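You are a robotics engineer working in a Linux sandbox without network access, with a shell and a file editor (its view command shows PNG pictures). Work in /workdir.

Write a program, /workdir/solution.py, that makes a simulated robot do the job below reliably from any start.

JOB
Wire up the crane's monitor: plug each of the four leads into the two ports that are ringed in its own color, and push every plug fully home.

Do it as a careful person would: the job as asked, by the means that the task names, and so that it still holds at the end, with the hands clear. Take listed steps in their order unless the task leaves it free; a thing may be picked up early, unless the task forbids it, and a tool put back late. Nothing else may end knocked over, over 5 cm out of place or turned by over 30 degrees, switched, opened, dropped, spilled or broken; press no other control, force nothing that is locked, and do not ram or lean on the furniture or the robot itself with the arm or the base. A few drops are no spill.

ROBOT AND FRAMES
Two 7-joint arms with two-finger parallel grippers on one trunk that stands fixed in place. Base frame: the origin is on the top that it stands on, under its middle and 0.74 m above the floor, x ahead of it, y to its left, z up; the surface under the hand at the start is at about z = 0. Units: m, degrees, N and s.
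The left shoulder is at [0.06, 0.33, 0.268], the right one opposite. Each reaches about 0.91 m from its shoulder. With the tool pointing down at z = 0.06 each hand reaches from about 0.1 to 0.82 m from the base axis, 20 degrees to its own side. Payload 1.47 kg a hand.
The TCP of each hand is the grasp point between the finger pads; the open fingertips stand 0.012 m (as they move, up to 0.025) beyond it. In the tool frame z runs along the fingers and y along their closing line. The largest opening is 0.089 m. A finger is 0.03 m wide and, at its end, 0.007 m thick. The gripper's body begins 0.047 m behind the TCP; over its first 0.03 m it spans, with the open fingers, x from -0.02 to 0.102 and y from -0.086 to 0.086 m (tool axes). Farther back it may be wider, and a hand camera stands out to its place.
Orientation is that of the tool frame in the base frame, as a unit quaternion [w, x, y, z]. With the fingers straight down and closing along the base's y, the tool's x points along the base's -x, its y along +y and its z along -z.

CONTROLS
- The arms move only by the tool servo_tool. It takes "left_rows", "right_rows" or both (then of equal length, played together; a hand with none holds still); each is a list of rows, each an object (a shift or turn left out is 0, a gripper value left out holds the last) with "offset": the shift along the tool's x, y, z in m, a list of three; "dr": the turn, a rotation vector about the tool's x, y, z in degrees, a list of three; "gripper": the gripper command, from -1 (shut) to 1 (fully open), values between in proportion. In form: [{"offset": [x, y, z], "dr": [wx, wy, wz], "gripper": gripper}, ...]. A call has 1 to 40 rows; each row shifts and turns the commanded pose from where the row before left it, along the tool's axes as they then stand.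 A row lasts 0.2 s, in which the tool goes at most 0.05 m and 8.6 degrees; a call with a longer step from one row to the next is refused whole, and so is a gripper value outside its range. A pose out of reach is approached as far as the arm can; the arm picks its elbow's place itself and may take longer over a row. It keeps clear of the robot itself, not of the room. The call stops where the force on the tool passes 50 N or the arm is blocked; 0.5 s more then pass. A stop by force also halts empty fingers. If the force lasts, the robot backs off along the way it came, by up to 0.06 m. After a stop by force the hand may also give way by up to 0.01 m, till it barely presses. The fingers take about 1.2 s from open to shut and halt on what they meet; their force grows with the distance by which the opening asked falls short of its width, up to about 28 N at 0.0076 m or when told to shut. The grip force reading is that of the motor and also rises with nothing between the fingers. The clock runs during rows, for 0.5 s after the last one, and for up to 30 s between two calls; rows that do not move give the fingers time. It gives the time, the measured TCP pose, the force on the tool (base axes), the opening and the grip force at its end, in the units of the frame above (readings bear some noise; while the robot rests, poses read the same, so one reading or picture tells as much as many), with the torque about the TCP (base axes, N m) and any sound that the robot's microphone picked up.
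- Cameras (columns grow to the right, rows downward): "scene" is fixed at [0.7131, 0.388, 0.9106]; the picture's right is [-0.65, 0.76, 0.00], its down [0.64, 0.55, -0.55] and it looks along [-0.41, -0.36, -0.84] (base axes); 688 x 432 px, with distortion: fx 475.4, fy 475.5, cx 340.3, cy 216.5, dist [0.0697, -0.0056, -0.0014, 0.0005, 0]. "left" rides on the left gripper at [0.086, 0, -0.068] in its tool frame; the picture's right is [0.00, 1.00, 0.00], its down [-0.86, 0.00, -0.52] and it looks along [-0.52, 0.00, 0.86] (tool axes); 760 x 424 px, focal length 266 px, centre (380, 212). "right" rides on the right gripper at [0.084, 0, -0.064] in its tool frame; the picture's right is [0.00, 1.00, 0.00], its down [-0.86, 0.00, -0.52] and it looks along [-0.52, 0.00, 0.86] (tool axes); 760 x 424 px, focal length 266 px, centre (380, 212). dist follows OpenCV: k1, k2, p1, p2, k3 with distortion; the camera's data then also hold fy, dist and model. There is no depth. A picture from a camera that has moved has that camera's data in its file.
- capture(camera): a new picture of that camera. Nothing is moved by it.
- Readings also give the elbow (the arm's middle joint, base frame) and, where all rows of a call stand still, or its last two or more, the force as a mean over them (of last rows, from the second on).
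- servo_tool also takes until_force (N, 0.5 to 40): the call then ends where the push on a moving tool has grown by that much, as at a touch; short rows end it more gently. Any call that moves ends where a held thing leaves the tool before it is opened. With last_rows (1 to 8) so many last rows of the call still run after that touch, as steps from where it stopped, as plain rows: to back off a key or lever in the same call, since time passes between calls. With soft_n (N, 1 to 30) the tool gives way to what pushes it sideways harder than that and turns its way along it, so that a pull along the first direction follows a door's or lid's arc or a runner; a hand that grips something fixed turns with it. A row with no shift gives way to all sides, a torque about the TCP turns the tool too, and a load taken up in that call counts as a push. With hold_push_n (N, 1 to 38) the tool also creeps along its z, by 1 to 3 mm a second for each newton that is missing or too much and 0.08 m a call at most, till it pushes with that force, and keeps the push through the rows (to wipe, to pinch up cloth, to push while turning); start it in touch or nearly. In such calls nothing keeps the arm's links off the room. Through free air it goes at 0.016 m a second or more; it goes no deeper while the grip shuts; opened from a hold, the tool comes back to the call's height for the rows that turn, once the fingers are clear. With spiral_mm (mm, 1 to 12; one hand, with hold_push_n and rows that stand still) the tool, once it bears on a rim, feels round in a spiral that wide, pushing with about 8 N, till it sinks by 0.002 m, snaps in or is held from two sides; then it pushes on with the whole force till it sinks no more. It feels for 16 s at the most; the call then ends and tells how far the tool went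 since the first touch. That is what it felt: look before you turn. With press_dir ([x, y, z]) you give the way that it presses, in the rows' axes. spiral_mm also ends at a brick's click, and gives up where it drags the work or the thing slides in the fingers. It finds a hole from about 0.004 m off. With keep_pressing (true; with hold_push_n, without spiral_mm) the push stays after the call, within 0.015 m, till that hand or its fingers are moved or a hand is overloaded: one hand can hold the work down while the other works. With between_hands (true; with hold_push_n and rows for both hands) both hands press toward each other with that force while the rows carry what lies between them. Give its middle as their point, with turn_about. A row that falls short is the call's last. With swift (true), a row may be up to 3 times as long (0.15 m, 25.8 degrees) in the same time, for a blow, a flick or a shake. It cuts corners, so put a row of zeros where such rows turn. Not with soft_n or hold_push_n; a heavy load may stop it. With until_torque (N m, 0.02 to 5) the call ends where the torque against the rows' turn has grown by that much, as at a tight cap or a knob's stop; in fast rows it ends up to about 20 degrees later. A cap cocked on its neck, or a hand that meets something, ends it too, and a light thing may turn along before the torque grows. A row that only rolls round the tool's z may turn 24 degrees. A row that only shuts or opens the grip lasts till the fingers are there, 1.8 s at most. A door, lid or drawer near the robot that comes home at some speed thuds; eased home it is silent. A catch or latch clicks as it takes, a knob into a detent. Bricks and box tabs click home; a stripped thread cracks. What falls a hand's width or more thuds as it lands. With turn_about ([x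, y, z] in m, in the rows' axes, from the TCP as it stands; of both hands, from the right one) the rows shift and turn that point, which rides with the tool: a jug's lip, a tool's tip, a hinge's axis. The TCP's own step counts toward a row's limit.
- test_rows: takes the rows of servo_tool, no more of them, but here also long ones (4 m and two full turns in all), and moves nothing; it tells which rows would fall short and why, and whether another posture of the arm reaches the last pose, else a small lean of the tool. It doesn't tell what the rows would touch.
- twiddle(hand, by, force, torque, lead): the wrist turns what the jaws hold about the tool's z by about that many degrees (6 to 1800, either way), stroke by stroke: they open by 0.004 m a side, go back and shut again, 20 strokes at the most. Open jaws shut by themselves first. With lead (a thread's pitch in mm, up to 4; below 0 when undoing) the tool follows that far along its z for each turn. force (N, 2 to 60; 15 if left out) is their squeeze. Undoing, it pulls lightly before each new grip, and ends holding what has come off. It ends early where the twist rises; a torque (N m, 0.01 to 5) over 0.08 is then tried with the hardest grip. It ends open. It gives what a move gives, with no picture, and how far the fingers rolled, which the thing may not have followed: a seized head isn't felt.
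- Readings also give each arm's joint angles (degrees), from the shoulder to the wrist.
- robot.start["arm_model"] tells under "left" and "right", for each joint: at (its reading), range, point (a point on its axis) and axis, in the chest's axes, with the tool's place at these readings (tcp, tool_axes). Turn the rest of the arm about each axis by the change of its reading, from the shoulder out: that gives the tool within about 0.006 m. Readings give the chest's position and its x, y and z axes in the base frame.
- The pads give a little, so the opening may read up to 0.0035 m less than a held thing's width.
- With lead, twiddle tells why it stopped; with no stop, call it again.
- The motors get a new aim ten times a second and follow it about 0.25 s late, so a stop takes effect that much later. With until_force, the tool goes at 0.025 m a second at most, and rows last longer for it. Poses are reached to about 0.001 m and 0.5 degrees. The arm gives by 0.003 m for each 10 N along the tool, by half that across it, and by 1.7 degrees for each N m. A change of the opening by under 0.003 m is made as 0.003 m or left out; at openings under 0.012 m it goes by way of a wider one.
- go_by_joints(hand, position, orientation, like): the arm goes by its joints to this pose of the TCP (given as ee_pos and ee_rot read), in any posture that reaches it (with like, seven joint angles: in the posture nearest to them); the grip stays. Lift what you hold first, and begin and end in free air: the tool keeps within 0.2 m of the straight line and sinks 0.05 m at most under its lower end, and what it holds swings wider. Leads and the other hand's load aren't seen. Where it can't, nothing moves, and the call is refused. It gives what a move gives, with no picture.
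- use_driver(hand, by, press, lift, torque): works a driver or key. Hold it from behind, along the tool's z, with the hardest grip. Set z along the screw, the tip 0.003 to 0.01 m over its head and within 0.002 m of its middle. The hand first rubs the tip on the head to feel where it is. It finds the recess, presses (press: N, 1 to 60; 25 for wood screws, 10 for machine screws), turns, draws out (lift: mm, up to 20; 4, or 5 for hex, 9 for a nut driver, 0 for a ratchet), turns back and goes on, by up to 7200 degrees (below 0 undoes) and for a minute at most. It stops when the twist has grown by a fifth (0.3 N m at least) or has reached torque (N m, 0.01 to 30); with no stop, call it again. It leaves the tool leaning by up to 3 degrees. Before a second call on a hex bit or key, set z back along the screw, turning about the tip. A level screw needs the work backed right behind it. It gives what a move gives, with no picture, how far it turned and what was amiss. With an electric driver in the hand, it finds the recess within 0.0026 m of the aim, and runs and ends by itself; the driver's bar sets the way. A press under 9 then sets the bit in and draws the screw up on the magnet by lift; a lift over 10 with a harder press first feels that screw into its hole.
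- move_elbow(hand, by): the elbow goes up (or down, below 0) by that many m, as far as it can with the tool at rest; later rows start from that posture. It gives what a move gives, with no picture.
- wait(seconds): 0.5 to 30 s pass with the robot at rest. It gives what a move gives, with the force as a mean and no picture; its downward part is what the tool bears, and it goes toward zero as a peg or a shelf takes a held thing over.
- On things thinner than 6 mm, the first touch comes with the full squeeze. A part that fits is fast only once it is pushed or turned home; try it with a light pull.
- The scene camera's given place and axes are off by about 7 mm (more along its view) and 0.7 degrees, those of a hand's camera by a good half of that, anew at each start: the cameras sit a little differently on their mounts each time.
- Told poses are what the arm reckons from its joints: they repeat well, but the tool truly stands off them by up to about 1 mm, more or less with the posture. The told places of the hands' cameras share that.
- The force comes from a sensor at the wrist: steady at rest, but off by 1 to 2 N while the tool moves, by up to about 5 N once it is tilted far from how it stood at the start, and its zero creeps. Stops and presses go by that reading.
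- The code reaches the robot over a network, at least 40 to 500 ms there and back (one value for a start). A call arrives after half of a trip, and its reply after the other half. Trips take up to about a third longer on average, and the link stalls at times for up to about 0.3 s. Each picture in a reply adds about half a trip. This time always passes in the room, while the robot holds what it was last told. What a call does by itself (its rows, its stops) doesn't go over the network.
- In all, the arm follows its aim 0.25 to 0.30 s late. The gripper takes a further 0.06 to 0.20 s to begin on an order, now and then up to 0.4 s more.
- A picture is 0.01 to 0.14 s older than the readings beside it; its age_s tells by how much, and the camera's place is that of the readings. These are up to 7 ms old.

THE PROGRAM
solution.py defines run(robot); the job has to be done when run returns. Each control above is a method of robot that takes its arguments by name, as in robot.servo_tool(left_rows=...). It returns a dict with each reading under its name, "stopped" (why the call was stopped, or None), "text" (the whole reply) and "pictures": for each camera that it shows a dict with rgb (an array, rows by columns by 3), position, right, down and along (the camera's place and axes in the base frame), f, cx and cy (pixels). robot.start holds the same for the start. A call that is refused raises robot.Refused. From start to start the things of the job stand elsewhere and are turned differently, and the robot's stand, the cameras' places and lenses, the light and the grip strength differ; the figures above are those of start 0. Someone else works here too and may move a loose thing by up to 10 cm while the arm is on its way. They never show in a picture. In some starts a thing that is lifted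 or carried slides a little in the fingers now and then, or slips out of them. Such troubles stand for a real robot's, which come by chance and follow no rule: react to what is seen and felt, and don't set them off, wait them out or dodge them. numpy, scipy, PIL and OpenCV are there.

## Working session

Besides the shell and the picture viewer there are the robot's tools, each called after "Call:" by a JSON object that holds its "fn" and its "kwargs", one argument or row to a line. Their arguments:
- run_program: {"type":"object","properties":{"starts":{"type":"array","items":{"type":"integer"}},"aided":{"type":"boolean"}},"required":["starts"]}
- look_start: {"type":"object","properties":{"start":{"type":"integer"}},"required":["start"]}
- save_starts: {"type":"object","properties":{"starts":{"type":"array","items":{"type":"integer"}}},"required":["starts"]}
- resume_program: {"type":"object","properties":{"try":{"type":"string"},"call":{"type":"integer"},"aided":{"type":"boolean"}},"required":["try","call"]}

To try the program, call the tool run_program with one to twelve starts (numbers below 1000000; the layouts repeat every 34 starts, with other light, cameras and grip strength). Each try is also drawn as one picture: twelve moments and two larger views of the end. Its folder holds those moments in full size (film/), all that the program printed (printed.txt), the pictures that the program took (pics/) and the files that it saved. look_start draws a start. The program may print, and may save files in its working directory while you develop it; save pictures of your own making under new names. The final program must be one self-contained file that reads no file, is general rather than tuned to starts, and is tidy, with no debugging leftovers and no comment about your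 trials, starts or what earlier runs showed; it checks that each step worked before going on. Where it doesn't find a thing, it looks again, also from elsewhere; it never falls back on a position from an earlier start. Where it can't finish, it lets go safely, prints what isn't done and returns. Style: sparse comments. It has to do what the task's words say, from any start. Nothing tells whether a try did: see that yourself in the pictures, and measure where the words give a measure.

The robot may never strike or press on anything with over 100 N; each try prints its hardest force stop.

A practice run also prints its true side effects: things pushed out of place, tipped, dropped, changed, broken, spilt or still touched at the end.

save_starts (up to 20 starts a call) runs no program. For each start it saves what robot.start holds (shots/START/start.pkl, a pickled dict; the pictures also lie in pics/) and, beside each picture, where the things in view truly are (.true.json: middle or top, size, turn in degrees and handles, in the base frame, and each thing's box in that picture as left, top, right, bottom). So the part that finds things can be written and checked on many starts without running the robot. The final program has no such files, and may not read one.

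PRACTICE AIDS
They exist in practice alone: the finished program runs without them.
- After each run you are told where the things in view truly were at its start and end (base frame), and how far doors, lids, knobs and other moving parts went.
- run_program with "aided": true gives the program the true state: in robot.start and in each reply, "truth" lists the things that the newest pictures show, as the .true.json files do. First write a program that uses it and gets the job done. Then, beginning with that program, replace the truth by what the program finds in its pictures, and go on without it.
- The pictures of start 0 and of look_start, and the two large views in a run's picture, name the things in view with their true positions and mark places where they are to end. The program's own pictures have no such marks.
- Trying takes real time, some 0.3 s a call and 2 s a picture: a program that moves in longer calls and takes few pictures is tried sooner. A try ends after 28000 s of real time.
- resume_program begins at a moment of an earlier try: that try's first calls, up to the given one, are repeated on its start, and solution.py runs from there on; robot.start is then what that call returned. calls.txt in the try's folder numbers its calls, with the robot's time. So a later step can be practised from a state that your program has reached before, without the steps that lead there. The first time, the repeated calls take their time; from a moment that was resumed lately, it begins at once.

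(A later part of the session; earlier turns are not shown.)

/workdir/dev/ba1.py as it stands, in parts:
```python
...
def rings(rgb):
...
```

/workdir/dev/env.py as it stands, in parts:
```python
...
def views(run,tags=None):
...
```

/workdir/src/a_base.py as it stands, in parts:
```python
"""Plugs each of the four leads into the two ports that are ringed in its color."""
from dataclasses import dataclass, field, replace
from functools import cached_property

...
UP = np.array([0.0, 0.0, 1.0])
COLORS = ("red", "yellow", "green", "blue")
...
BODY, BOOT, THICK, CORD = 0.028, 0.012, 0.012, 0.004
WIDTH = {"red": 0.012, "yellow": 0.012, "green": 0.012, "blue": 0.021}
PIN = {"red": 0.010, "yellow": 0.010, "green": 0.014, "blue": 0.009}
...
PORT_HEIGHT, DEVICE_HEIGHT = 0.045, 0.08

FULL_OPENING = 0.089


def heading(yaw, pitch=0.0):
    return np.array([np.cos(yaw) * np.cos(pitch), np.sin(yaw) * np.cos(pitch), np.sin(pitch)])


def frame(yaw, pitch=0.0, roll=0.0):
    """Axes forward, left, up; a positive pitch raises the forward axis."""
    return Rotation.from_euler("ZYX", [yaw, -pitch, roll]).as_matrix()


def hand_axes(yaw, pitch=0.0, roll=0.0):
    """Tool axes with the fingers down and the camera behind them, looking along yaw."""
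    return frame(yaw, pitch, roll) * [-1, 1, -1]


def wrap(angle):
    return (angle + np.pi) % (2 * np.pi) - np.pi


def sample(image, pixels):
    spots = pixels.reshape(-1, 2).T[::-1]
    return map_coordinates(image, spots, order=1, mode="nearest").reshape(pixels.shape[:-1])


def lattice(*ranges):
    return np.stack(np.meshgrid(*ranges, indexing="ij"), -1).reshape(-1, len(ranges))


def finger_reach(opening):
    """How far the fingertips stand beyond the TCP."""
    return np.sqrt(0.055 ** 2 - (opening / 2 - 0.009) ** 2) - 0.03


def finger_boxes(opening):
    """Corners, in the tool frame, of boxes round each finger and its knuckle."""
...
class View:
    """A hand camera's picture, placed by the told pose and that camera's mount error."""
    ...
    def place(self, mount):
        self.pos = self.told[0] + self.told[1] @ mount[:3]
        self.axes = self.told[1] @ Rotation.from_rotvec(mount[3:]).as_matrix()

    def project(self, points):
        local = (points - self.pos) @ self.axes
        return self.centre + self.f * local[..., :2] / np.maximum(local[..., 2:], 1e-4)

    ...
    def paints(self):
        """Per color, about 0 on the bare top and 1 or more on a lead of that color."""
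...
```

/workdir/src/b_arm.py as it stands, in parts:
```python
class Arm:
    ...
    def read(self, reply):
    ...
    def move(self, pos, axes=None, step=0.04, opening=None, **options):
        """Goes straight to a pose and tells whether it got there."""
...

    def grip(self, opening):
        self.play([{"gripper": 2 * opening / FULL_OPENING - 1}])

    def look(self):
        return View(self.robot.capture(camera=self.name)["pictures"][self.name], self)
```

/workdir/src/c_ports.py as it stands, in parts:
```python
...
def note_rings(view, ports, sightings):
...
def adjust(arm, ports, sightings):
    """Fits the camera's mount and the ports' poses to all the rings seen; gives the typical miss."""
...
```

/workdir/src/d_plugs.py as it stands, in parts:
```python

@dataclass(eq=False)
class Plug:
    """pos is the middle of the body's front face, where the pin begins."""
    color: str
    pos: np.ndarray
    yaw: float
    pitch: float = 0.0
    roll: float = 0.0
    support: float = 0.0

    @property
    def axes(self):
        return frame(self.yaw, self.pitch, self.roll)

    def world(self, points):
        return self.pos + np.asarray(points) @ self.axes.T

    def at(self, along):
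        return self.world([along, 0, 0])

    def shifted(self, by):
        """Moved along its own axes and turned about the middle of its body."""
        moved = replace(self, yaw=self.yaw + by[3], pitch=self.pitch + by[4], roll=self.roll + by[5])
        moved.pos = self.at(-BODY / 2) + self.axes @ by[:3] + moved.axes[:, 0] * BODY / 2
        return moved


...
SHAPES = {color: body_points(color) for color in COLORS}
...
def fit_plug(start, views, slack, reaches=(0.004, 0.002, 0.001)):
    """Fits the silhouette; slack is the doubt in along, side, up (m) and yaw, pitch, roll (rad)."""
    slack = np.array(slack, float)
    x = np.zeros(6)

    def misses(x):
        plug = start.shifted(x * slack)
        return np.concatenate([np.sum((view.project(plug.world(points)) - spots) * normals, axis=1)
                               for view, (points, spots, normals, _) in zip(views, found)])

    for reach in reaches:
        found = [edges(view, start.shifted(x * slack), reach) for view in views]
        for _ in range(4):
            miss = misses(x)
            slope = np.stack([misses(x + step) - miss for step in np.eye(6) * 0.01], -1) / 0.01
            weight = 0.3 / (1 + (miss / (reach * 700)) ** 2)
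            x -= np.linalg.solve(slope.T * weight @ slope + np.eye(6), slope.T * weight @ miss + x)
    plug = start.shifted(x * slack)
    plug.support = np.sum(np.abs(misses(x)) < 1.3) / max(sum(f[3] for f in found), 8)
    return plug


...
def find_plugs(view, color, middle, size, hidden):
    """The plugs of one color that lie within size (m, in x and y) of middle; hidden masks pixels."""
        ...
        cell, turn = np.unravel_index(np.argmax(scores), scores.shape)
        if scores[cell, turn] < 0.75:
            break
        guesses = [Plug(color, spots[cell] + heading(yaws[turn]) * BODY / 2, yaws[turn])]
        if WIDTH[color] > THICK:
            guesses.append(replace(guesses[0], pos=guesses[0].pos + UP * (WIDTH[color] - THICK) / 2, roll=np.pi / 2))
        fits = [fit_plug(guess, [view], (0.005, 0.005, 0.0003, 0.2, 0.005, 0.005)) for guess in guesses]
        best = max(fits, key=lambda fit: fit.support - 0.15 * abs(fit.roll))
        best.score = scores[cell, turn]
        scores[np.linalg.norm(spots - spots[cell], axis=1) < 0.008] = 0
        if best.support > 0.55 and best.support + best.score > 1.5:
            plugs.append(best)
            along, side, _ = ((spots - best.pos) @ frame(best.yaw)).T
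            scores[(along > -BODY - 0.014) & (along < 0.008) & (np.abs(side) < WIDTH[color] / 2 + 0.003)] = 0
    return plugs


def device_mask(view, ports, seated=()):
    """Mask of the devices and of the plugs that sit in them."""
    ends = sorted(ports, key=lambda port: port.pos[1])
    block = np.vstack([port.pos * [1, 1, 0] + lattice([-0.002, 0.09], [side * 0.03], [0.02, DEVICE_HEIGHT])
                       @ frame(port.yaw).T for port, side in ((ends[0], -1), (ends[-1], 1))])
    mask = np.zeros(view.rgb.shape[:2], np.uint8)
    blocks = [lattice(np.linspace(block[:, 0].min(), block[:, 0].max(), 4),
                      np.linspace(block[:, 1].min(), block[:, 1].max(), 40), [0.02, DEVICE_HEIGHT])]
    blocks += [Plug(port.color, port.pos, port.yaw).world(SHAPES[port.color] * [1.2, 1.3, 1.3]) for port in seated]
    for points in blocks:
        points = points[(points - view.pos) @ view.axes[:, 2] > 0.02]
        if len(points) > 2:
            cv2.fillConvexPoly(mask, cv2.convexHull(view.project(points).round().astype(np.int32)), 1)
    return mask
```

View /tmp/m.png

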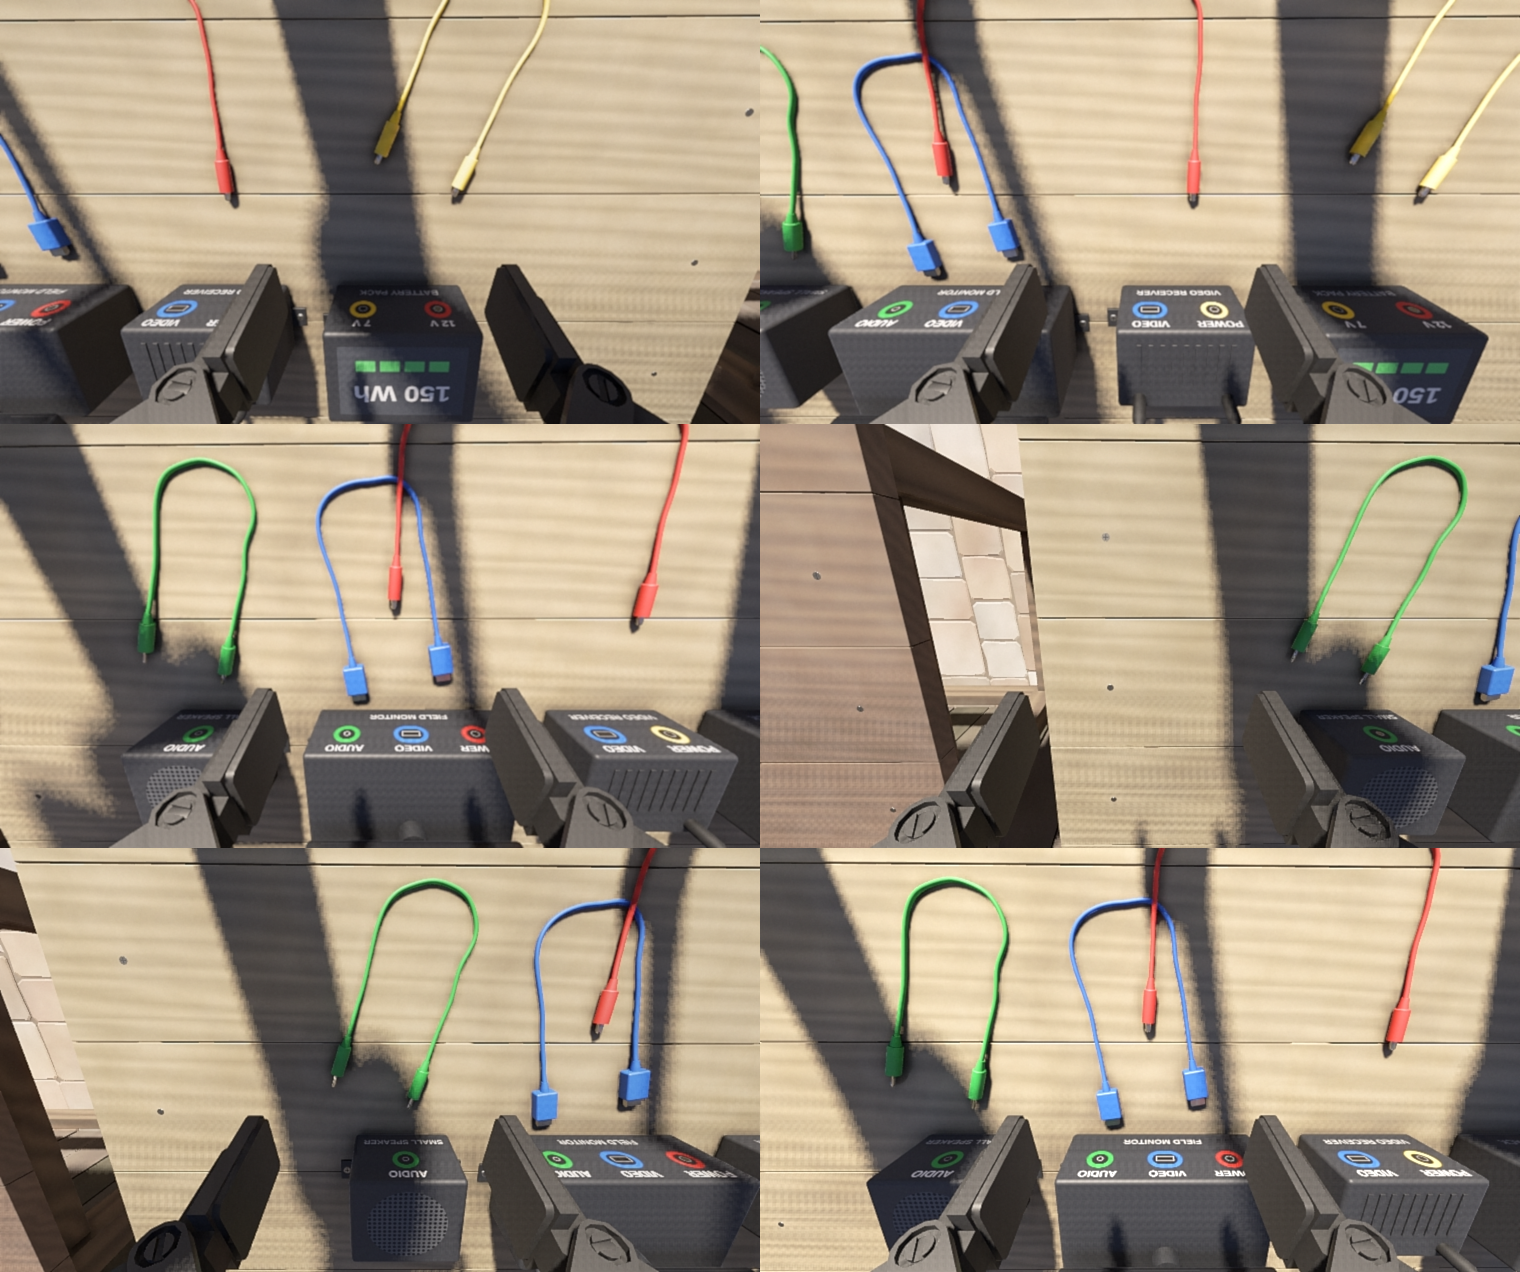

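```bash
cd /workdir && python3 - <<'E'
s=open('src/d_plugs.py').read()
s=s.replace('''    plug.support = np.sum(np.abs(misses(x)) < 1.3) / max(sum(f[3] for f in found), 8)''','''    plug.support = np.sum(np.abs(misses(x)) < 1.3) / max(sum(f[3] for f in found), 50 * len(views))''')
s=s.replace('''        best.score = scores[cell, turn]
        scores[np.linalg.norm(spots - spots[cell], axis=1) < 0.008] = 0
        if best.support > 0.55 and best.support + best.score > 1.5:
            plugs.append(best)
''','''        sure = best.support > max(0.55, 1.5 - scores[cell, turn])
        scores[np.linalg.norm(spots - spots[cell], axis=1) < 0.008] = 0
        if sure:
            plugs.append(best)
''')
s=s.replace('''    return plugs


def device_mask''','''    return [plug for plug in plugs if np.all(np.abs(plug.middle[:2] - middle) < np.array(size) - 0.002)]


def device_mask''')
s=s.replace('''    def world(self, points):''','''    @property
    def middle(self):
        return self.at(-BODY / 2)

    def world(self, points):''')
s=s.replace("moved.pos = self.at(-BODY / 2) + self.axes","moved.pos = self.middle + self.axes")
s=s[:s.index("def device_mask")]
open('src/d_plugs.py','w').write(s.rstrip()+"\n")
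E
cat > src/e_bench.py <<'E'


class Bench:
    """The row of devices, and which of its ports hold a plug."""

    def __init__(self, ports):
        self.ports = sorted(ports, key=lambda port: port.pos[1])
        self.filled = []
        self.front = min(port.pos[0] for port in ports)
        self.span = self.ports[0].pos[1] - 0.055, self.ports[-1].pos[1] + 0.055

    def free_ports(self, color):
        return [port for port in self.ports if port.color == color and port not in self.filled]

    def hidden(self, view):
        """Mask of the devices and of the plugs that sit in them."""
        blocks = [lattice(self.front + np.linspace(-0.002, 0.09, 4), np.linspace(*self.span, 40),
                          [0.02, DEVICE_HEIGHT])]
        blocks += [Plug(port.color, port.pos, port.yaw).world(SHAPES[port.color] * [1.2, 1.3, 1.3])
                   for port in self.filled]
        mask = np.zeros(view.rgb.shape[:2], np.uint8)
        for points in blocks:
            points = points[(points - view.pos) @ view.axes[:, 2] > 0.02]
            if len(points) > 2:
                cv2.fillConvexPoly(mask, cv2.convexHull(view.project(points).round().astype(np.int32)), 1)
        return mask

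    def room(self, point, yaw, opening):
        """The least gap to the devices and their plugs for a hand that comes down on the top there."""
        tcp = np.array([*point[:2], finger_reach(opening)])
        x, y, z = (tcp + hand_points(opening) @ hand_axes(yaw).T).T
        beside = np.maximum(self.span[0] - y, y - self.span[1])
        gap = min(np.max([self.front - x, beside, z - DEVICE_HEIGHT], axis=0).min(),
                  np.maximum(self.front + 0.04 - x, beside).min())
        for port in self.filled:
            ahead = np.maximum(port.pos[0] - BODY - BOOT - 0.01 - x, 0)
            aside = np.maximum(np.abs(y - port.pos[1]) - WIDTH[port.color] / 2, 0)
            gap = min(gap, np.hypot(ahead, aside)[z < port.pos[2] + THICK].min() - 0.002)
        return gap


@cache
def hand_points(opening):
    """Points on the fingers, the gripper's body and the camera, in the tool frame."""
    blend = lattice(*[np.linspace(0, 1, 4)] * 3)
    weights = np.stack([np.prod(np.where(corner, blend, 1 - blend), axis=1)
                        for corner in lattice(*[[0, 1]] * 3)[:, [1, 2, 0]]], -1)
    parts = [weights @ corners for corners in finger_boxes(opening)]
    parts.append(lattice([-0.02, 0.02], np.array([-1, 1]) * (opening / 2 + 0.042), [-0.047, -0.077]))
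    parts.append(lattice([0.06, 0.105], [-0.025, 0.025], [-0.047, -0.077]))
    return np.vstack(parts)


def litter(views, bench, middle, size):
    """Places on the top near middle that every picture shows covered by a lead, and by which."""
    places = lattice(*(np.arange(m - size, m + size, 0.002) for m in middle[:2]), [CORD / 2])
    places = places[places[:, 0] < bench.front - 0.004]
    covered, seen = np.ones((len(COLORS), len(places)), bool), np.zeros(len(places), bool)
    for view in views:
        pixels = view.project(places)
        sees = view.sees(pixels) & (sample(bench.hidden(view), pixels) < 0.5)
        for k, color in enumerate(COLORS):
            paint = cv2.dilate(view.paints[color], np.ones((3, 3), np.uint8))
            covered[k] &= ~sees | (sample(paint, pixels) > 0.6)
        seen |= sees
    return {color: places[covered[k] & seen] for k, color in enumerate(COLORS)}


def strangers(places, plug):
    """The covered places that the plug and the start of its cord do not account for."""
    along, side, _ = ((places[plug.color] - plug.pos) @ frame(plug.yaw)).T
    half = np.where(along > -BODY - 0.012, WIDTH[plug.color] / 2 + 0.008, 0.008 + 0.35 * (-along - BODY - 0.012))
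    own = (along < 0.015) & (along > -0.1) & (np.abs(side) < half)
    return np.vstack([places[color][~own] if color == plug.color else places[color] for color in COLORS])


def in_the_way(points, point, yaw, opening):
    """How many of the points lie where the fingers come down and shut."""
    along, side, _ = ((points - point) @ frame(yaw)).T
    return np.sum((np.abs(along) < 0.017) & (np.abs(side) < opening / 2 + 0.009))


@dataclass
class Grasp:
    """back is how far behind the body's front the pads' middle lies, turn the hand's yaw off the plug's."""
    back: float
    turn: float
    opening: float
    cost: float

    @property
    def ready(self):
        """Whether a plug so held can go into a port."""
        return 0.017 < self.back < 0.026 and abs(self.turn) < 1


def best_grasp(arm, plug, bench, points):
    options = []
    for back, cost in ((0.019, 0), (0.022, 0.3), (0.025, 1), (0.012, 10), (0.032, 10), (0.005, 12),
                       (0.057, 14), (0.07, 16), (0.085, 19)):
        point = plug.at(-back)
        width = WIDTH[plug.color] if back < BODY + BOOT else 0.5 * (back - BODY)
        for skew, flip, margin in lattice([0, -0.17, 0.17, -0.35, 0.35], [0, 1], [0.02, 0.012]):
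            turn = skew + flip * np.pi
            yaw, opening = wrap(plug.yaw + turn), round(width + margin + 0.03 * abs(skew), 3)
            if arm.reaches(point, yaw) and bench.room(point, yaw, opening) > 0.003:
                crowd = in_the_way(points, point, yaw, opening)
                total = cost + 6 * abs(skew) + 11 * flip + 60 * (0.02 - margin) + 0.1 * abs(yaw) + min(crowd, 20 + crowd / 4)
                options.append(Grasp(back, turn, opening, total))
    return min(options, key=lambda grasp: grasp.cost, default=None)
E
python3 - <<'E'
s=open('/workdir/src/a_base.py').read()
s=s.replace("from dataclasses import dataclass, field, replace\nfrom functools import cached_property","from dataclasses import dataclass, replace\nfrom functools import cache, cached_property")
open('/workdir/src/a_base.py','w').write(s)
s=open('/workdir/src/b_arm.py').read()
s=s.replace('''    def grip(self, opening):''','''    def travel(self, pos, yaw=0.0, pitch=0.0, height=SAFE_HEIGHT, opening=None, **options):
        """Goes to a pose by way of a height that clears the plugs and devices."""
        if self.aim[0][2] < height - 0.005 and not self.move([*self.aim[0][:2], height], **options):
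            return False
        now = np.arctan2(-self.aim[1][1, 0], -self.aim[1][0, 0])
        over = np.array([*pos[:2], max(pos[2], height)])
        if abs(yaw - now) > 2.5:
            self.move((self.aim[0] + over) / 2, hand_axes((yaw + now) / 2), **options)
        there = self.move(over, hand_axes(yaw, pitch), opening=opening, **options)
        return there and (pos[2] >= height or self.move(pos, **options))

    def park(self):
        home = np.array([0.3, self.side * 0.42, 0.28])
        if np.linalg.norm(self.aim[0] - home) > 0.01:
            self.travel(home, opening=FULL_OPENING)

    def reaches(self, point, yaw):
        """Whether the arm, and above all its last joint, allows the hand upright at that place."""
        out = point[0] - SHOULDER[0], self.side * point[1] - SHOULDER[1]
        turn = self.side * yaw
        return (0.14 < np.hypot(*out) < 0.68 and self.side * point[1] > -0.2 and point[0] > 0.13
                and np.arctan2(out[1], out[0]) - 0.8 < turn < 2.7)

    def grip(self, opening):''')
open('/workdir/src/b_arm.py','w').write(s)
s=open('/workdir/src/a_base.py').read()
s=s.replace("FULL_OPENING = 0.089\n","FULL_OPENING, SHOULDER, SAFE_HEIGHT = 0.089, (0.06, 0.33), 0.125\n")
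open('/workdir/src/a_base.py','w').write(s)
s=open('/workdir/src/c_ports.py').read()
s+='''

def learn_ports(arm):
    """Looks at the ports on the arm's side from many angles, which also calibrates its camera."""
    ports, sightings = [], []
    for x, y in ((0.34, 0.3), (0.34, 0.05), (0.28, 0.15), (0.42, 0.3), (0.42, 0.05)):
        arm.travel([x, arm.side * y, 0.19 if x < 0.4 else 0.27], pitch=0.35)
        note_rings(arm.look(), ports, sightings)
        across = [arm.side * port.pos[1] for port in ports if arm.side * port.pos[1] > -0.15]
        if y < 0.1 and len(across) >= 3:
            break
    if not across:
        return
    front = np.median([port.pos[0] for port in ports])
    stations = np.linspace(min(across) + 0.03, max(across) - 0.02, len(RING_VIEWS))
    for y, (yaw, pitch, roll, distance) in zip(stations, RING_VIEWS):
        axes = hand_axes(*np.radians([arm.side * yaw, pitch, arm.side * roll]))
        pos = [front, arm.side * y, PORT_HEIGHT] - axes @ (CAMERA + distance * SIGHT)
        arm.move([min(pos[0], front - 0.05), pos[1], max(pos[2], 0.11)], axes)
        note_rings(arm.look(), ports, sightings)
    arm.ports = [port for port in ports if sum(seen is port for _, seen, _ in sightings) >= 3]
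    if arm.ports:
        adjust(arm, arm.ports, [sighting for sighting in sightings if sighting[1] in arm.ports])
'''
s=s.replace('''

@dataclass(eq=False)
class Port:''','''

# The camera's place and a line of sight clear of the fingers, in the tool frame.
CAMERA, SIGHT = np.array([0.086, 0, -0.068]), np.array([-0.616, 0, 0.788])
# Yaw, pitch and roll (degrees) and distance of the looks at the rings.
RING_VIEWS = ((0, 25, 0, 0.19), (30, 15, 0, 0.19), (-15, 0, 0, 0.21), (10, 25, 15, 0.22), (-20, 20, 0, 0.18),
              (25, 0, 0, 0.21), (0, 28, -12, 0.18), (30, 20, 0, 0.2), (0, 0, 0, 0.2))


@dataclass(eq=False)
class Port:''',1)
open('/workdir/src/c_ports.py','w').write(s)
E
cat > src/f_job.py <<'E'


def own_port(arm, port):
    """The port as this arm's camera places it."""
    return next((own for own in arm.ports
                 if own.color == port.color and np.linalg.norm(own.pos - port.pos) < 0.025), None)


class Job:
    def __init__(self, robot):
        self.arms = [Arm(robot, "left"), Arm(robot, "right")]
        self.bench = None
        self.views = []

    def use(self, arm):
        for other in self.arms:
            if other is not arm:
                other.park()

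    def find_ports(self):
        for arm in self.arms:
            self.use(arm)
            learn_ports(arm)
        left, right = self.arms
        self.bench = Bench(left.ports + [port for port in right.ports if not own_port(left, port)])

    def survey(self):
        """The loose plugs."""
        bench, found, self.views = self.bench, [], []
        for y in np.linspace(bench.span[0] + 0.03, bench.span[1], 4):
            arm = self.arms[int(y < 0.03)]
            self.use(arm)
            arm.travel([bench.front - 0.1, y, 0.18], pitch=-0.26, opening=FULL_OPENING)
            view = arm.look()
            self.views.append(view)
            for color in COLORS:
                if bench.free_ports(color):
                    found += [(plug.support - abs(plug.pos[1] - y), plug) for plug in
                              find_plugs(view, color, [bench.front - 0.16, y], [0.17, 0.22], bench.hidden(view))]
        plugs = []
        for _, plug in sorted(found, key=lambda pair: -pair[0]):
            same = [other for other in plugs if other.color == plug.color]
            if (len(same) < len(bench.free_ports(plug.color))
                    and all(np.linalg.norm(plug.middle - other.middle) > 0.011 for other in same)):
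                plugs.append(plug)
        return plugs

    def choose(self, plugs):
        """The arm, plug and port that are best done next."""
        bench, options = self.bench, []
        for plug in plugs:
            ports = bench.free_ports(plug.color)
            pair = sorted((other for other in plugs if other.color == plug.color), key=lambda other: other.pos[1])
            port = (ports[pair.index(plug)] if len(pair) == len(ports)
                    else min(ports, key=lambda port: abs(port.pos[1] - plug.pos[1])))
            points = strangers(litter(self.views, bench, plug.middle, 0.1), plug)
            buried = sum(max(1 - abs(other.middle[1] - port.pos[1]) / 0.07, 0)
                         * np.clip((other.middle[0] - bench.front + 0.18) / 0.1, 0, 1)
                         for other in plugs if other is not plug)
            for arm in self.arms:
                grasp = best_grasp(arm, plug, bench, points)
                if grasp and own_port(arm, port):
                    cost = grasp.cost + 6 * buried + 8 * abs(port.pos[1] - plug.pos[1])
                    cost += 10 * max(0.05 - arm.side * port.pos[1], 0) + 10 * (bench.front - plug.pos[0])
                    options.append((cost, arm, plug, port, grasp))
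        return min(options, key=lambda option: option[0], default=[None])[1:]

    def pick(self, arm, plug, grasp):
        """Grips a plug where it lies; gives it as it lies between the pads."""
        self.use(arm)
        yaw = wrap(plug.yaw + grasp.turn)
        if not arm.travel([*plug.at(-grasp.back)[:2], SAFE_HEIGHT], yaw, opening=grasp.opening):
            return None
        high = arm.look()
        near = find_plugs(high, plug.color, plug.middle[:2], [0.015, 0.015], self.bench.hidden(high))
        if not near or abs(wrap(near[0].yaw - plug.yaw)) > 0.25:
            return None
        plug = near[0]
        yaw = wrap(plug.yaw + grasp.turn)
        if not arm.move([*plug.at(-grasp.back)[:2], 0.045], hand_axes(yaw), until_force=6):
            return None
        low = arm.look()
        plug = fit_plug(plug, [high, low], (0.004, 0.004, 0.004, 0.1, 0.03, 0.01))
        trace("lying", arm, plug)
        if plug.support < 0.6:
            return None
        reach = finger_reach(grasp.opening)
        spot = plug.at(-grasp.back) * [1, 1, 0]
        arm.move(spot + UP * (reach + 0.008), hand_axes(wrap(plug.yaw + grasp.turn)), until_force=6)
        arm.move(spot + UP * (reach - 0.006), step=0.0012, until_force=3)
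        trace("touch", arm, reach)
        arm.move(arm.pos + UP * 0.001)
        arm.grip(0)
        if abs(arm.width - WIDTH[plug.color]) > 0.003:
            trace("width", arm, arm.width)
            arm.grip(grasp.opening)
            return None
        return plug

    def insert(self, arm, plug, port):
        own = own_port(arm, port)
        hand = frame(np.arctan2(-arm.axes[1, 0], -arm.axes[0, 0]))
        offset = (plug.pos - arm.pos) @ hand * [1, 0, 1]
        trace("gripped", arm, offset)
        home = own.pos - frame(own.yaw) @ offset
        pin = PIN[plug.color]
        if not arm.travel(home - own.inward * (pin + 0.012), own.yaw, height=0.1, until_force=8):
            trace("snag", arm, None)
            return False
        trace("standoff", arm, (own, home))
        arm.move(home - own.inward * (pin - 0.004), step=0.001, until_force=8)
        trace("first", arm, (own, home))
        heard = arm.text
        for _ in range(3):
            arm.move(home + own.inward * 0.012, step=0.0015, until_force=25)
            heard += arm.text
            trace("push", arm, (own, home))
            if "snap" in heard:
                break
        return "snap" in heard

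    def run(self):
        self.find_ports()
        for _ in range(12):
            if len(self.bench.filled) == 8:
                break
            plugs = self.survey()
            choice = self.choose(plugs)
            trace("choice", None, (plugs, choice))
            if not choice:
                break
            arm, plug, port, grasp = choice
            if not grasp.ready:
                break
            plug = self.pick(arm, plug, grasp)
            if plug:
                if self.insert(arm, plug, port):
                    self.bench.filled.append(port)
                else:
                    arm.move(arm.pos - port.inward * 0.06)
                    arm.move([*arm.pos[:2], 0.027], until_force=4)
                arm.move(arm.pos)
                arm.grip(WIDTH[plug.color] + 0.014)
                trace("released", arm, None)
        for arm in self.arms:
            arm.park()


def run(robot):
    Job(robot).run()
E
cat > dev/hooks.py <<'E'


LOG=[]
_look=Arm.look
def _logged_look(self,tag='look'):
    r=self.robot.capture(camera=self.name); pic=r['pictures'][self.name]
    self.truth=r.get('truth')
    import sys
    LOG.append(dict(tag=tag if tag!='look' else sys._getframe(1).f_code.co_name,hand=self.name,pic={**pic,'rgb':cv2.imencode('.png',pic['rgb'],[cv2.IMWRITE_PNG_COMPRESSION,1])[1]},pos=self.pos,axes=self.axes,width=self.width,truth=self.truth,mount=self.mount.copy(),
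       filled=[(p.color,p.pos,p.yaw) for p in JOB[0].bench.filled] if JOB and JOB[0].bench else [],call=CALLS[0]))
    return View(pic,self)
Arm.look=_logged_look
JOB=[];CALLS=[0]
_play=Arm.play
def _counted(self,rows,**o):
    CALLS[0]+=1; _play(self,rows,**o)
Arm.play=_counted
def mm(v): return np.round(np.asarray(v,float)*1000,1).tolist()
def true_plug(arm,near,color=None):
    T=[t for t in (getattr(arm,'truth',None) or []) if t['name'].endswith('plug') and (color is None or t['name'].startswith(color))]
    if not T: return None
    t=min(T,key=lambda t:np.linalg.norm(np.array(t['centre'])-near)); c=t['name'].split()[0]
    yaw=np.radians(t['yaw']+90)
    return np.array(t['centre'])+heading(yaw)*(0.04-PIN[c])/2,yaw,t.get('tilt')
def trace(tag,arm,x=None):
    s=''
    if tag=='choice':
        plugs,ch=x
        s=' '.join(f"{p.color[0]}({p.pos[0]:.2f},{p.pos[1]:.2f},{np.degrees(p.yaw):.0f})" for p in plugs)
        if ch: s+=f"\n   -> {ch[0].name} {ch[1].color} {mm(ch[1].pos[:2])} port {ch[2].pos[1]:.3f} back {ch[3].back} turn {ch[3].turn:.2f} open {ch[3].opening} cost {ch[3].cost:.1f}"
    elif tag=='lying':
        s=f"{mm(x.pos)} yaw {np.degrees(x.yaw):.1f} pitch {np.degrees(x.pitch):.1f} sup {x.support:.2f}"
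        t=true_plug(arm,x.pos,x.color)
        if t: s+=f" err {mm((x.pos-t[0])@frame(t[1]))} {np.degrees(wrap(x.yaw-t[1])):.1f} tilt {t[2]}"
    elif tag=='touch': s=f"table {mm(arm.pos[2]-x)} stop {bool(arm.stopped)}"
    elif tag in('gripped','standoff'):
        arm.look(tag); t=true_plug(arm,arm.pos+arm.axes@[-0.019,0,0.019])
        s=f"w {arm.width} "+(f"offset {mm(x)}" if tag=='gripped' else f"port {mm(x[0].pos)} {np.degrees(x[0].yaw):.1f} lag {mm(arm.pos-x[1])}")
        if t: s+=f" true offset {mm((t[0]-arm.pos)@(arm.axes*[-1,1,-1]))} tilt {t[2]} at {mm(t[0])}"
    elif tag in('first','push'):
        s=f"{mm((arm.pos-x[1])@frame(x[0].yaw))} F {arm.force.tolist()} stop {bool(arm.stopped)} {[l for l in arm.text.splitlines() if 'heard' in l]}"
    elif tag=='released':
        arm.look(tag); t=true_plug(arm,arm.pos+arm.axes@[-0.019,0,0.019])
        if t: s=f"true {mm(t[0])} {np.degrees(t[1]):.1f} tilt {t[2]}"
    else: s=f"{x} at {mm(arm.pos) if arm else ''} {arm.stopped if arm else ''}"
    print(f"[{CALLS[0]}/{len(LOG)}]",tag,s)
def run(robot):
    import pickle
    job=Job(robot); JOB.append(job)
    try: job.run()
    finally:
        for arm in job.arms: LOG.append(dict(tag='mount',hand=arm.name,mount=arm.mount,ports=[(p.color,p.pos,p.yaw) for p in arm.ports]))
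        pickle.dump(LOG,open('log.pkl','wb'))
    print('FILLED',len(job.bench.filled),'calls',CALLS[0],'pics',len(LOG))
E
cat > dev/build.sh <<'E'
#!/bin/bash
cd /workdir; cat src/[a-y]_*.py "$@" > solution.py; python3 -m py_compile solution.py && echo built
E
chmod +x dev/build.sh; dev/build.sh dev/hooks.py; df -h /workdir | tail -1; du -sh runs
```

```text
built
/dev/vda        252G  2.0G   80G   3% /
553M	runs
```

Call:
{"fn": "run_program", "kwargs": {
  "starts": [0,1,2],
  "aided": true
}}

```text
start 0: the program ran to its end; ended at 441 s after 276 calls; force stops 0; side effects: none; picture: runs/008_start0/film.png
truly, at the start (base frame, m): yellow lead middle [0.276, 0.354, 0.003]; yellow plug middle [0.383, 0.391, 0.006], turned -92.0 degrees; yellow plug middle [0.381, 0.311, 0.006], turned -92.0 degrees; red lead middle [0.23, 0.12, 0.002]; red plug middle [0.376, 0.203, 0.006], turned -103.0 degrees; red plug middle [0.322, -0.021, 0.006], turned -103.0 degrees; blue lead middle [0.27, -0.099, 0.003]; blue plug middle [0.384, -0.064, 0.006], turned -95.0 degrees; blue plug middle [0.376, -0.154, 0.006], turned -95.0 degrees; green lead middle [0.264, -0.286, 0.003]; green plug middle [0.357, -0.217, 0.006], turned -74.0 degrees; green plug middle [0.38, -0.293, 0.006], turned -74.0 degrees
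truly, at the end (base frame, m): yellow lead middle [0.332, 0.222, 0.021]; yellow plug middle [0.434, 0.28, 0.044], turned -91.0 degrees; yellow plug middle [0.434, 0.165, 0.044], turned -91.0 degrees; red lead middle [0.344, 0.167, 0.021]; red plug middle [0.435, 0.35, 0.045], turned -90.0 degrees; red plug middle [0.435, -0.015, 0.045], turned -90.0 degrees; blue lead middle [0.333, 0.015, 0.023]; blue plug middle [0.434, 0.104, 0.045], turned -90.0 degrees; blue plug middle [0.434, -0.075, 0.046], turned -90.0 degrees; green lead middle [0.333, -0.206, 0.023]; green plug middle [0.437, -0.135, 0.045], turned -90.0 degrees; green plug middle [0.437, -0.275, 0.045], turned -90.0 degrees
] 0.1 lag [-26.9, -0.8, 0.3] true offset [17.1, 0.7, -19.7] tilt 90 at [423.0, -134.0, 46.0]
[118/66] first [-11.4, -1.2, -0.2] F [-1.9, -2.2, 0.4] stop False []
[119/66] push [1.3, -1.5, -0.5] F [-1.0, -0.4, -0.4] stop True ['heard: snap']
[121/67] released true [450.0, -135.0, 45.0] 0.0 tilt 90
[127/71] choice y(0.40,0.39,-3) r(0.39,0.20,-13) y(0.40,0.31,-2)
   -> left yellow [396.0, 310.9] port 0.164 back 0.019 turn 0.00 open 0.032 cost 0.0
[129/73] lying [395.3, 310.9, 6.2] yaw -1.6 pitch -0.1 sup 0.98 err [-0.7, 0.4, 0.2] 0.4 tilt 90
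[131/73] touch table 0.4 stop True
[133/74] gripped w 0.012 offset [17.7, -0.0, -19.5] true offset [18.3, -0.5, -19.7] tilt 90 at [396.0, 312.7, 6.0]
[136/75] standoff w 0.012 port [450.3, 164.4, 44.4] -0.2 lag [-21.9, 0.5, -0.5] true offset [18.2, -0.0, -19.5] tilt 90 at [429.0, 165.0, 44.0]
[137/75] first [-10.5, 0.7, 0.1] F [-1.2, 0.9, 1.7] stop True []
[138/75] push [-0.4, 0.4, -1.5] F [-1.1, 0.6, -0.5] stop True ['heard: snap']
[140/76] released true [449.0, 164.7, 44.0] -1.0 tilt 94
[147/80] choice y(0.40,0.39,48) r(0.39,0.20,-13)
   -> left yellow [396.8, 391.2] port 0.279 back 0.019 turn 0.00 open 0.032 cost 0.1
[149/82] lying [396.9, 391.0, 6.3] yaw 48.6 pitch -0.2 sup 0.99 err [-0.9, -0.7, 0.3] 0.6 tilt 90
[151/82] touch table 0.4 stop True
[153/83] gripped w 0.0117 offset [19.0, -0.0, -19.4] true offset [20.4, -0.2, -19.9] tilt 90 at [397.8, 392.3, 6.0]
[156/84] standoff w 0.0117 port [450.3, 279.4, 44.4] -0.6 lag [-22.6, -0.3, -0.6] true offset [20.2, -0.3, -20.3] tilt 90 at [429.0, 279.0, 43.0]
[157/84] first [-10.0, -0.1, 0.2] F [-2.8, 1.9, 3.6] stop True []
[158/84] push [-0.4, 0.5, -2.6] F [1.1, 0.1, -3.6] stop True ['heard: snap']
[160/85] released true [449.0, 279.7, 43.0] -1.0 tilt 95
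[167/89] choice r(0.39,0.20,-12)
   -> left red [390.4, 199.4] port 0.349 back 0.019 turn 0.00 open 0.032 cost 0.0
[169/91] lying [391.6, 199.2, 4.0] yaw -12.9 pitch 0.5 sup 1.00 err [1.1, -0.2, -2.0] 0.1 tilt 90
[171/91] touch table 0.2 stop True
[173/92] gripped w 0.012 offset [18.9, -0.0, -21.5] true offset [16.9, -0.3, -19.4] tilt 90 at [389.6, 199.6, 6.0]
[176/93] standoff w 0.012 port [450.5, 349.5, 44.3] -0.4 lag [-22.5, 0.7, 0.0] true offset [17.0, -0.2, -19.7] tilt 90 at [426.0, 350.0, 46.0]
[177/93] first [-7.7, 0.5, -0.7] F [-2.2, 1.0, -2.3] stop False []
[178/93] push [1.7, 0.8, -1.5] F [2.5, 0.2, -6.8] stop True ['heard: snap']
[180/94] released true [450.0, 350.0, 45.0] 0.0 tilt 91
FILLED 8 calls 182 pics 96

start 1: the program ran to its end; ended at 604 s after 336 calls; force stops 1, the hardest at 50 N; side effects: none; picture: runs/008_start1/film.png
truly, at the start (base frame, m): yellow lead middle [0.306, 0.497, 0.003]; yellow plug middle [0.415, 0.53, 0.006], turned -94.0 degrees; yellow plug middle [0.41, 0.451, 0.006], turned -94.0 degrees; red lead middle [0.28, 0.159, 0.002]; red plug middle [0.403, 0.273, 0.006], turned -91.0 degrees; red plug middle [0.401, 0.043, 0.006], turned -91.0 degrees; blue lead middle [0.251, -0.031, 0.003]; blue plug middle [0.367, -0.006, 0.006], turned -100.0 degrees; blue plug middle [0.352, -0.094, 0.006], turned -100.0 degrees; green lead middle [0.315, -0.221, 0.003]; green plug middle [0.414, -0.16, 0.006], turned -78.0 degrees; green plug middle [0.43, -0.239, 0.006], turned -78.0 degrees
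truly, at the end (base frame, m): yellow lead middle [0.33, 0.377, 0.012]; yellow plug middle [0.405, 0.435, 0.006], turned -42.0 degrees; red lead middle [0.344, 0.267, 0.022]; red plug middle [0.435, 0.45, 0.045], turned -90.0 degrees; red plug middle [0.435, 0.085, 0.045], turned -90.0 degrees; blue lead middle [0.333, 0.115, 0.023]; blue plug middle [0.435, 0.205, 0.045], turned -90.0 degrees; blue plug middle [0.434, 0.025, 0.046], turned -90.0 degrees; green lead middle [0.334, -0.106, 0.023]; green plug middle [0.437, -0.035, 0.045], turned -90.0 degrees; green plug middle [0.437, -0.175, 0.045], turned -89.0 degrees
/85] choice r(0.42,0.27,-0) g(0.43,-0.22,-29) y(0.41,0.45,48)
   -> right green [429.3, -219.9] port -0.175 back 0.019 turn 0.35 open 0.042 cost 2.1
[162/87] lying [426.8, -220.0, 9.2] yaw -29.2 pitch 0.1 sup 1.00 err [-0.6, -2.2, 3.2] -0.2 tilt 90
[164/87] touch table 0.5 stop True
[166/88] gripped w 0.0115 offset [18.3, -0.0, -15.8] true offset [22.2, -0.1, -19.0] tilt 90 at [431.8, -213.0, 6.0]
[169/89] standoff w 0.0115 port [450.3, -177.2, 44.8] 0.9 lag [-26.2, -0.7, 0.0] true offset [22.1, 0.1, -19.8] tilt 90 at [428.0, -177.8, 41.0]
[170/89] first [-17.6, -0.8, -0.7] F [-1.6, 0.5, -0.6] stop True []
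[171/89] push [-16.2, -0.2, -4.5] F [-2.7, 0.3, 0.3] stop True []
[172/89] push [-15.4, -0.4, -5.0] F [-2.5, 0.3, 0.3] stop True []
[173/89] push [-15.0, -0.4, -6.0] F [-1.3, 0.4, -0.4] stop True []
[177/90] released true [377.4, -186.3, 6.0] -29.0 tilt 90
[183/94] choice r(0.42,0.27,2) g(0.38,-0.19,-32) y(0.41,0.45,47)
   -> right green [378.2, -188.9] port -0.175 back 0.019 turn 0.00 open 0.032 cost 1.1
[186/96] lying [378.5, -189.1, 4.9] yaw -31.4 pitch 0.4 sup 0.99 err [2.5, -0.8, -1.1] 1.6 tilt 90
[188/96] touch table 0.3 stop True
[190/97] gripped w 0.0115 offset [18.5, -0.0, -20.8] true offset [16.6, -0.2, -19.7] tilt 90 at [377.0, -187.9, 6.0]
[193/98] standoff w 0.0115 port [450.3, -177.2, 44.8] 0.9 lag [-26.1, -0.7, -0.7] true offset [16.3, 0.2, -19.9] tilt 90 at [422.0, -177.8, 45.0]
[194/98] first [-12.1, -0.1, -0.1] F [-3.3, 1.9, 1.1] stop False []
[195/98] push [2.5, 1.6, -1.1] F [-1.9, 0.2, 0.1] stop True ['heard: snap']
[197/99] released true [450.0, -174.8, 45.0] 1.0 tilt 90
[203/103] choice r(0.42,0.27,0) y(0.41,0.45,48)
   -> left red [417.6, 272.5] port 0.450 back 0.019 turn 0.00 open 0.032 cost 0.0
[205/105] lying [417.9, 272.7, 4.6] yaw -0.2 pitch 0.4 sup 0.99 err [-0.1, -0.0, -1.4] 0.8 tilt 90
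[207/105] touch table 0.4 stop True
[209/106] gripped w 0.0122 offset [17.9, -0.0, -21.4] true offset [18.1, 0.4, -19.9] tilt 90 at [418.0, 274.0, 6.0]
[212/107] standoff w 0.0115 port [449.6, 449.6, 43.9] -0.8 lag [-21.3, 0.0, 0.7] true offset [17.7, -0.0, -19.9] tilt 90 at [428.0, 449.7, 46.0]
[213/107] first [-7.5, -0.2, -0.1] F [-3.7, 0.5, -0.5] stop False []
[214/107] push [2.0, -0.5, -1.2] F [-1.7, -0.2, 0.2] stop True ['heard: snap']
[216/108] released true [450.0, 450.0, 45.0] 0.0 tilt 90
[223/112] choice y(0.41,0.45,50)
   -> left yellow [413.7, 446.8] port 0.265 back 0.085 turn -0.17 open 0.054 cost 24.1
FILLED 7 calls 224 pics 114

start 2: the program ran to its end; ended at 386 s after 228 calls; force stops 0; side effects: none; picture: runs/008_start2/film.png
truly, at the start (base frame, m): yellow lead middle [0.224, 0.413, 0.003]; yellow plug middle [0.334, 0.385, 0.006], turned -125.0 degrees; yellow plug middle [0.289, 0.32, 0.006], turned -125.0 degrees; red lead middle [0.244, 0.137, 0.002]; red plug middle [0.394, 0.21, 0.006], turned -107.0 degrees; red plug middle [0.325, -0.01, 0.006], turned -108.0 degrees; blue lead middle [0.266, -0.192, 0.003]; blue plug middle [0.339, -0.098, 0.006], turned -60.0 degrees; blue plug middle [0.384, -0.177, 0.006], turned -60.0 degrees; green lead middle [0.314, -0.382, 0.003]; green plug middle [0.393, -0.297, 0.006], turned -63.0 degrees; green plug middle [0.429, -0.368, 0.006], turned -63.0 degrees
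truly, at the end (base frame, m): yellow lead middle [0.309, 0.313, 0.014]; yellow plug middle [0.435, 0.28, 0.045], turned -90.0 degrees; yellow plug middle [0.332, 0.218, 0.006], turned -134.0 degrees; red lead middle [0.344, 0.167, 0.023]; red plug middle [0.435, 0.35, 0.045], turned -90.0 degrees; red plug middle [0.435, -0.015, 0.045], turned -90.0 degrees; blue lead middle [0.333, 0.015, 0.022]; blue plug middle [0.434, 0.105, 0.045], turned -90.0 degrees; blue plug middle [0.434, -0.075, 0.045], turned -90.0 degrees; green lead middle [0.338, -0.224, 0.013]; green plug middle [0.437, -0.135, 0.045], turned -90.0 degrees; green plug middle [0.427, -0.352, 0.006], turned -131.0 degrees
alse ['heard: snap']
[82/49] released true [449.5, -75.0, 45.0] 0.0 tilt 90
[87/53] choice g(0.41,-0.29,26) r(0.41,0.21,-13) y(0.35,0.38,-34) y(0.30,0.31,-34)
   -> left yellow [347.0, 377.2] port 0.279 back 0.019 turn 0.17 open 0.037 cost 1.1
[89/55] lying [347.2, 377.0, 4.9] yaw -34.6 pitch 0.2 sup 0.98 err [0.5, 1.0, -1.1] 0.4 tilt 90
[91/55] touch table 0.8 stop True
[93/56] gripped w 0.012 offset [20.4, -0.0, -20.8] true offset [20.5, 0.0, -19.6] tilt 90 at [348.7, 379.9, 6.0]
[96/57] standoff w 0.0115 port [450.2, 279.0, 44.3] -1.2 lag [-22.4, 1.1, 0.3] true offset [20.7, 0.5, -20.3] tilt 90 at [428.0, 280.7, 45.0]
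[97/57] first [-7.9, 0.4, -0.3] F [-3.7, 1.0, 2.6] stop False []
[98/57] push [0.7, 0.2, -1.4] F [-24.8, 3.4, 11.5] stop False ['heard: snap']
[100/58] released true [450.0, 280.0, 45.0] 0.0 tilt 91
[107/62] choice g(0.41,-0.29,27) r(0.41,0.21,-11) g(0.44,-0.36,27) y(0.34,0.23,-33)
   -> left red [409.2, 205.9] port 0.349 back 0.019 turn 0.00 open 0.032 cost 0.0
[109/64] lying [410.3, 206.0, 4.5] yaw -11.5 pitch 0.5 sup 0.98 err [0.8, -1.0, -1.5] -0.5 tilt 90
[111/64] touch table 0.5 stop True
[113/65] gripped w 0.012 offset [18.7, -0.0, -21.7] true offset [17.9, 0.4, -20.2] tilt 90 at [409.7, 207.1, 6.0]
[116/66] standoff w 0.012 port [450.4, 349.2, 44.2] -0.7 lag [-22.3, 0.2, 1.0] true offset [18.6, 0.3, -19.9] tilt 90 at [428.0, 349.7, 47.0]
[117/66] first [-8.4, 0.4, -0.1] F [-1.9, 1.4, -2.4] stop False []
[118/66] push [1.4, 0.2, -1.0] F [-23.2, 2.2, 8.6] stop False ['heard: snap']
[120/67] released true [450.0, 350.0, 45.0] 0.0 tilt 90
[127/71] choice g(0.41,-0.29,26) g(0.44,-0.36,27) y(0.34,0.21,-45)
   -> right green [406.7, -291.4] port -0.136 back 0.019 turn 0.00 open 0.032 cost 0.0
[130/73] lying [406.5, -290.9, 7.0] yaw 26.9 pitch 0.4 sup 1.00 err [1.8, -0.7, 1.0] -0.1 tilt 90
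[132/73] touch table 0.3 stop True
[134/74] gripped w 0.012 offset [17.4, -0.0, -18.8] true offset [16.6, -0.0, -19.7] tilt 90 at [405.6, -291.1, 6.0]
[137/75] standoff w 0.012 port [451.3, -135.3, 45.8] 0.1 lag [-25.8, 0.0, -0.5] true offset [15.9, 0.2, -19.1] tilt 91 at [424.0, -135.0, 45.0]
[138/75] first [-10.8, -0.0, -0.5] F [-3.3, -0.2, 1.7] stop False []
[139/75] push [0.5, 0.1, -0.3] F [-1.7, -0.3, 1.0] stop True ['heard: snap']
[141/76] released true [450.0, -135.0, 45.0] 0.0 tilt 90
[147/80] choice g(0.44,-0.36,-42) y(0.34,0.21,-44)
   -> right green [438.0, -360.6] port -0.276 back 0.057 turn 0.17 open 0.04 cost 15.1
FILLED 6 calls 148 pics 82
```

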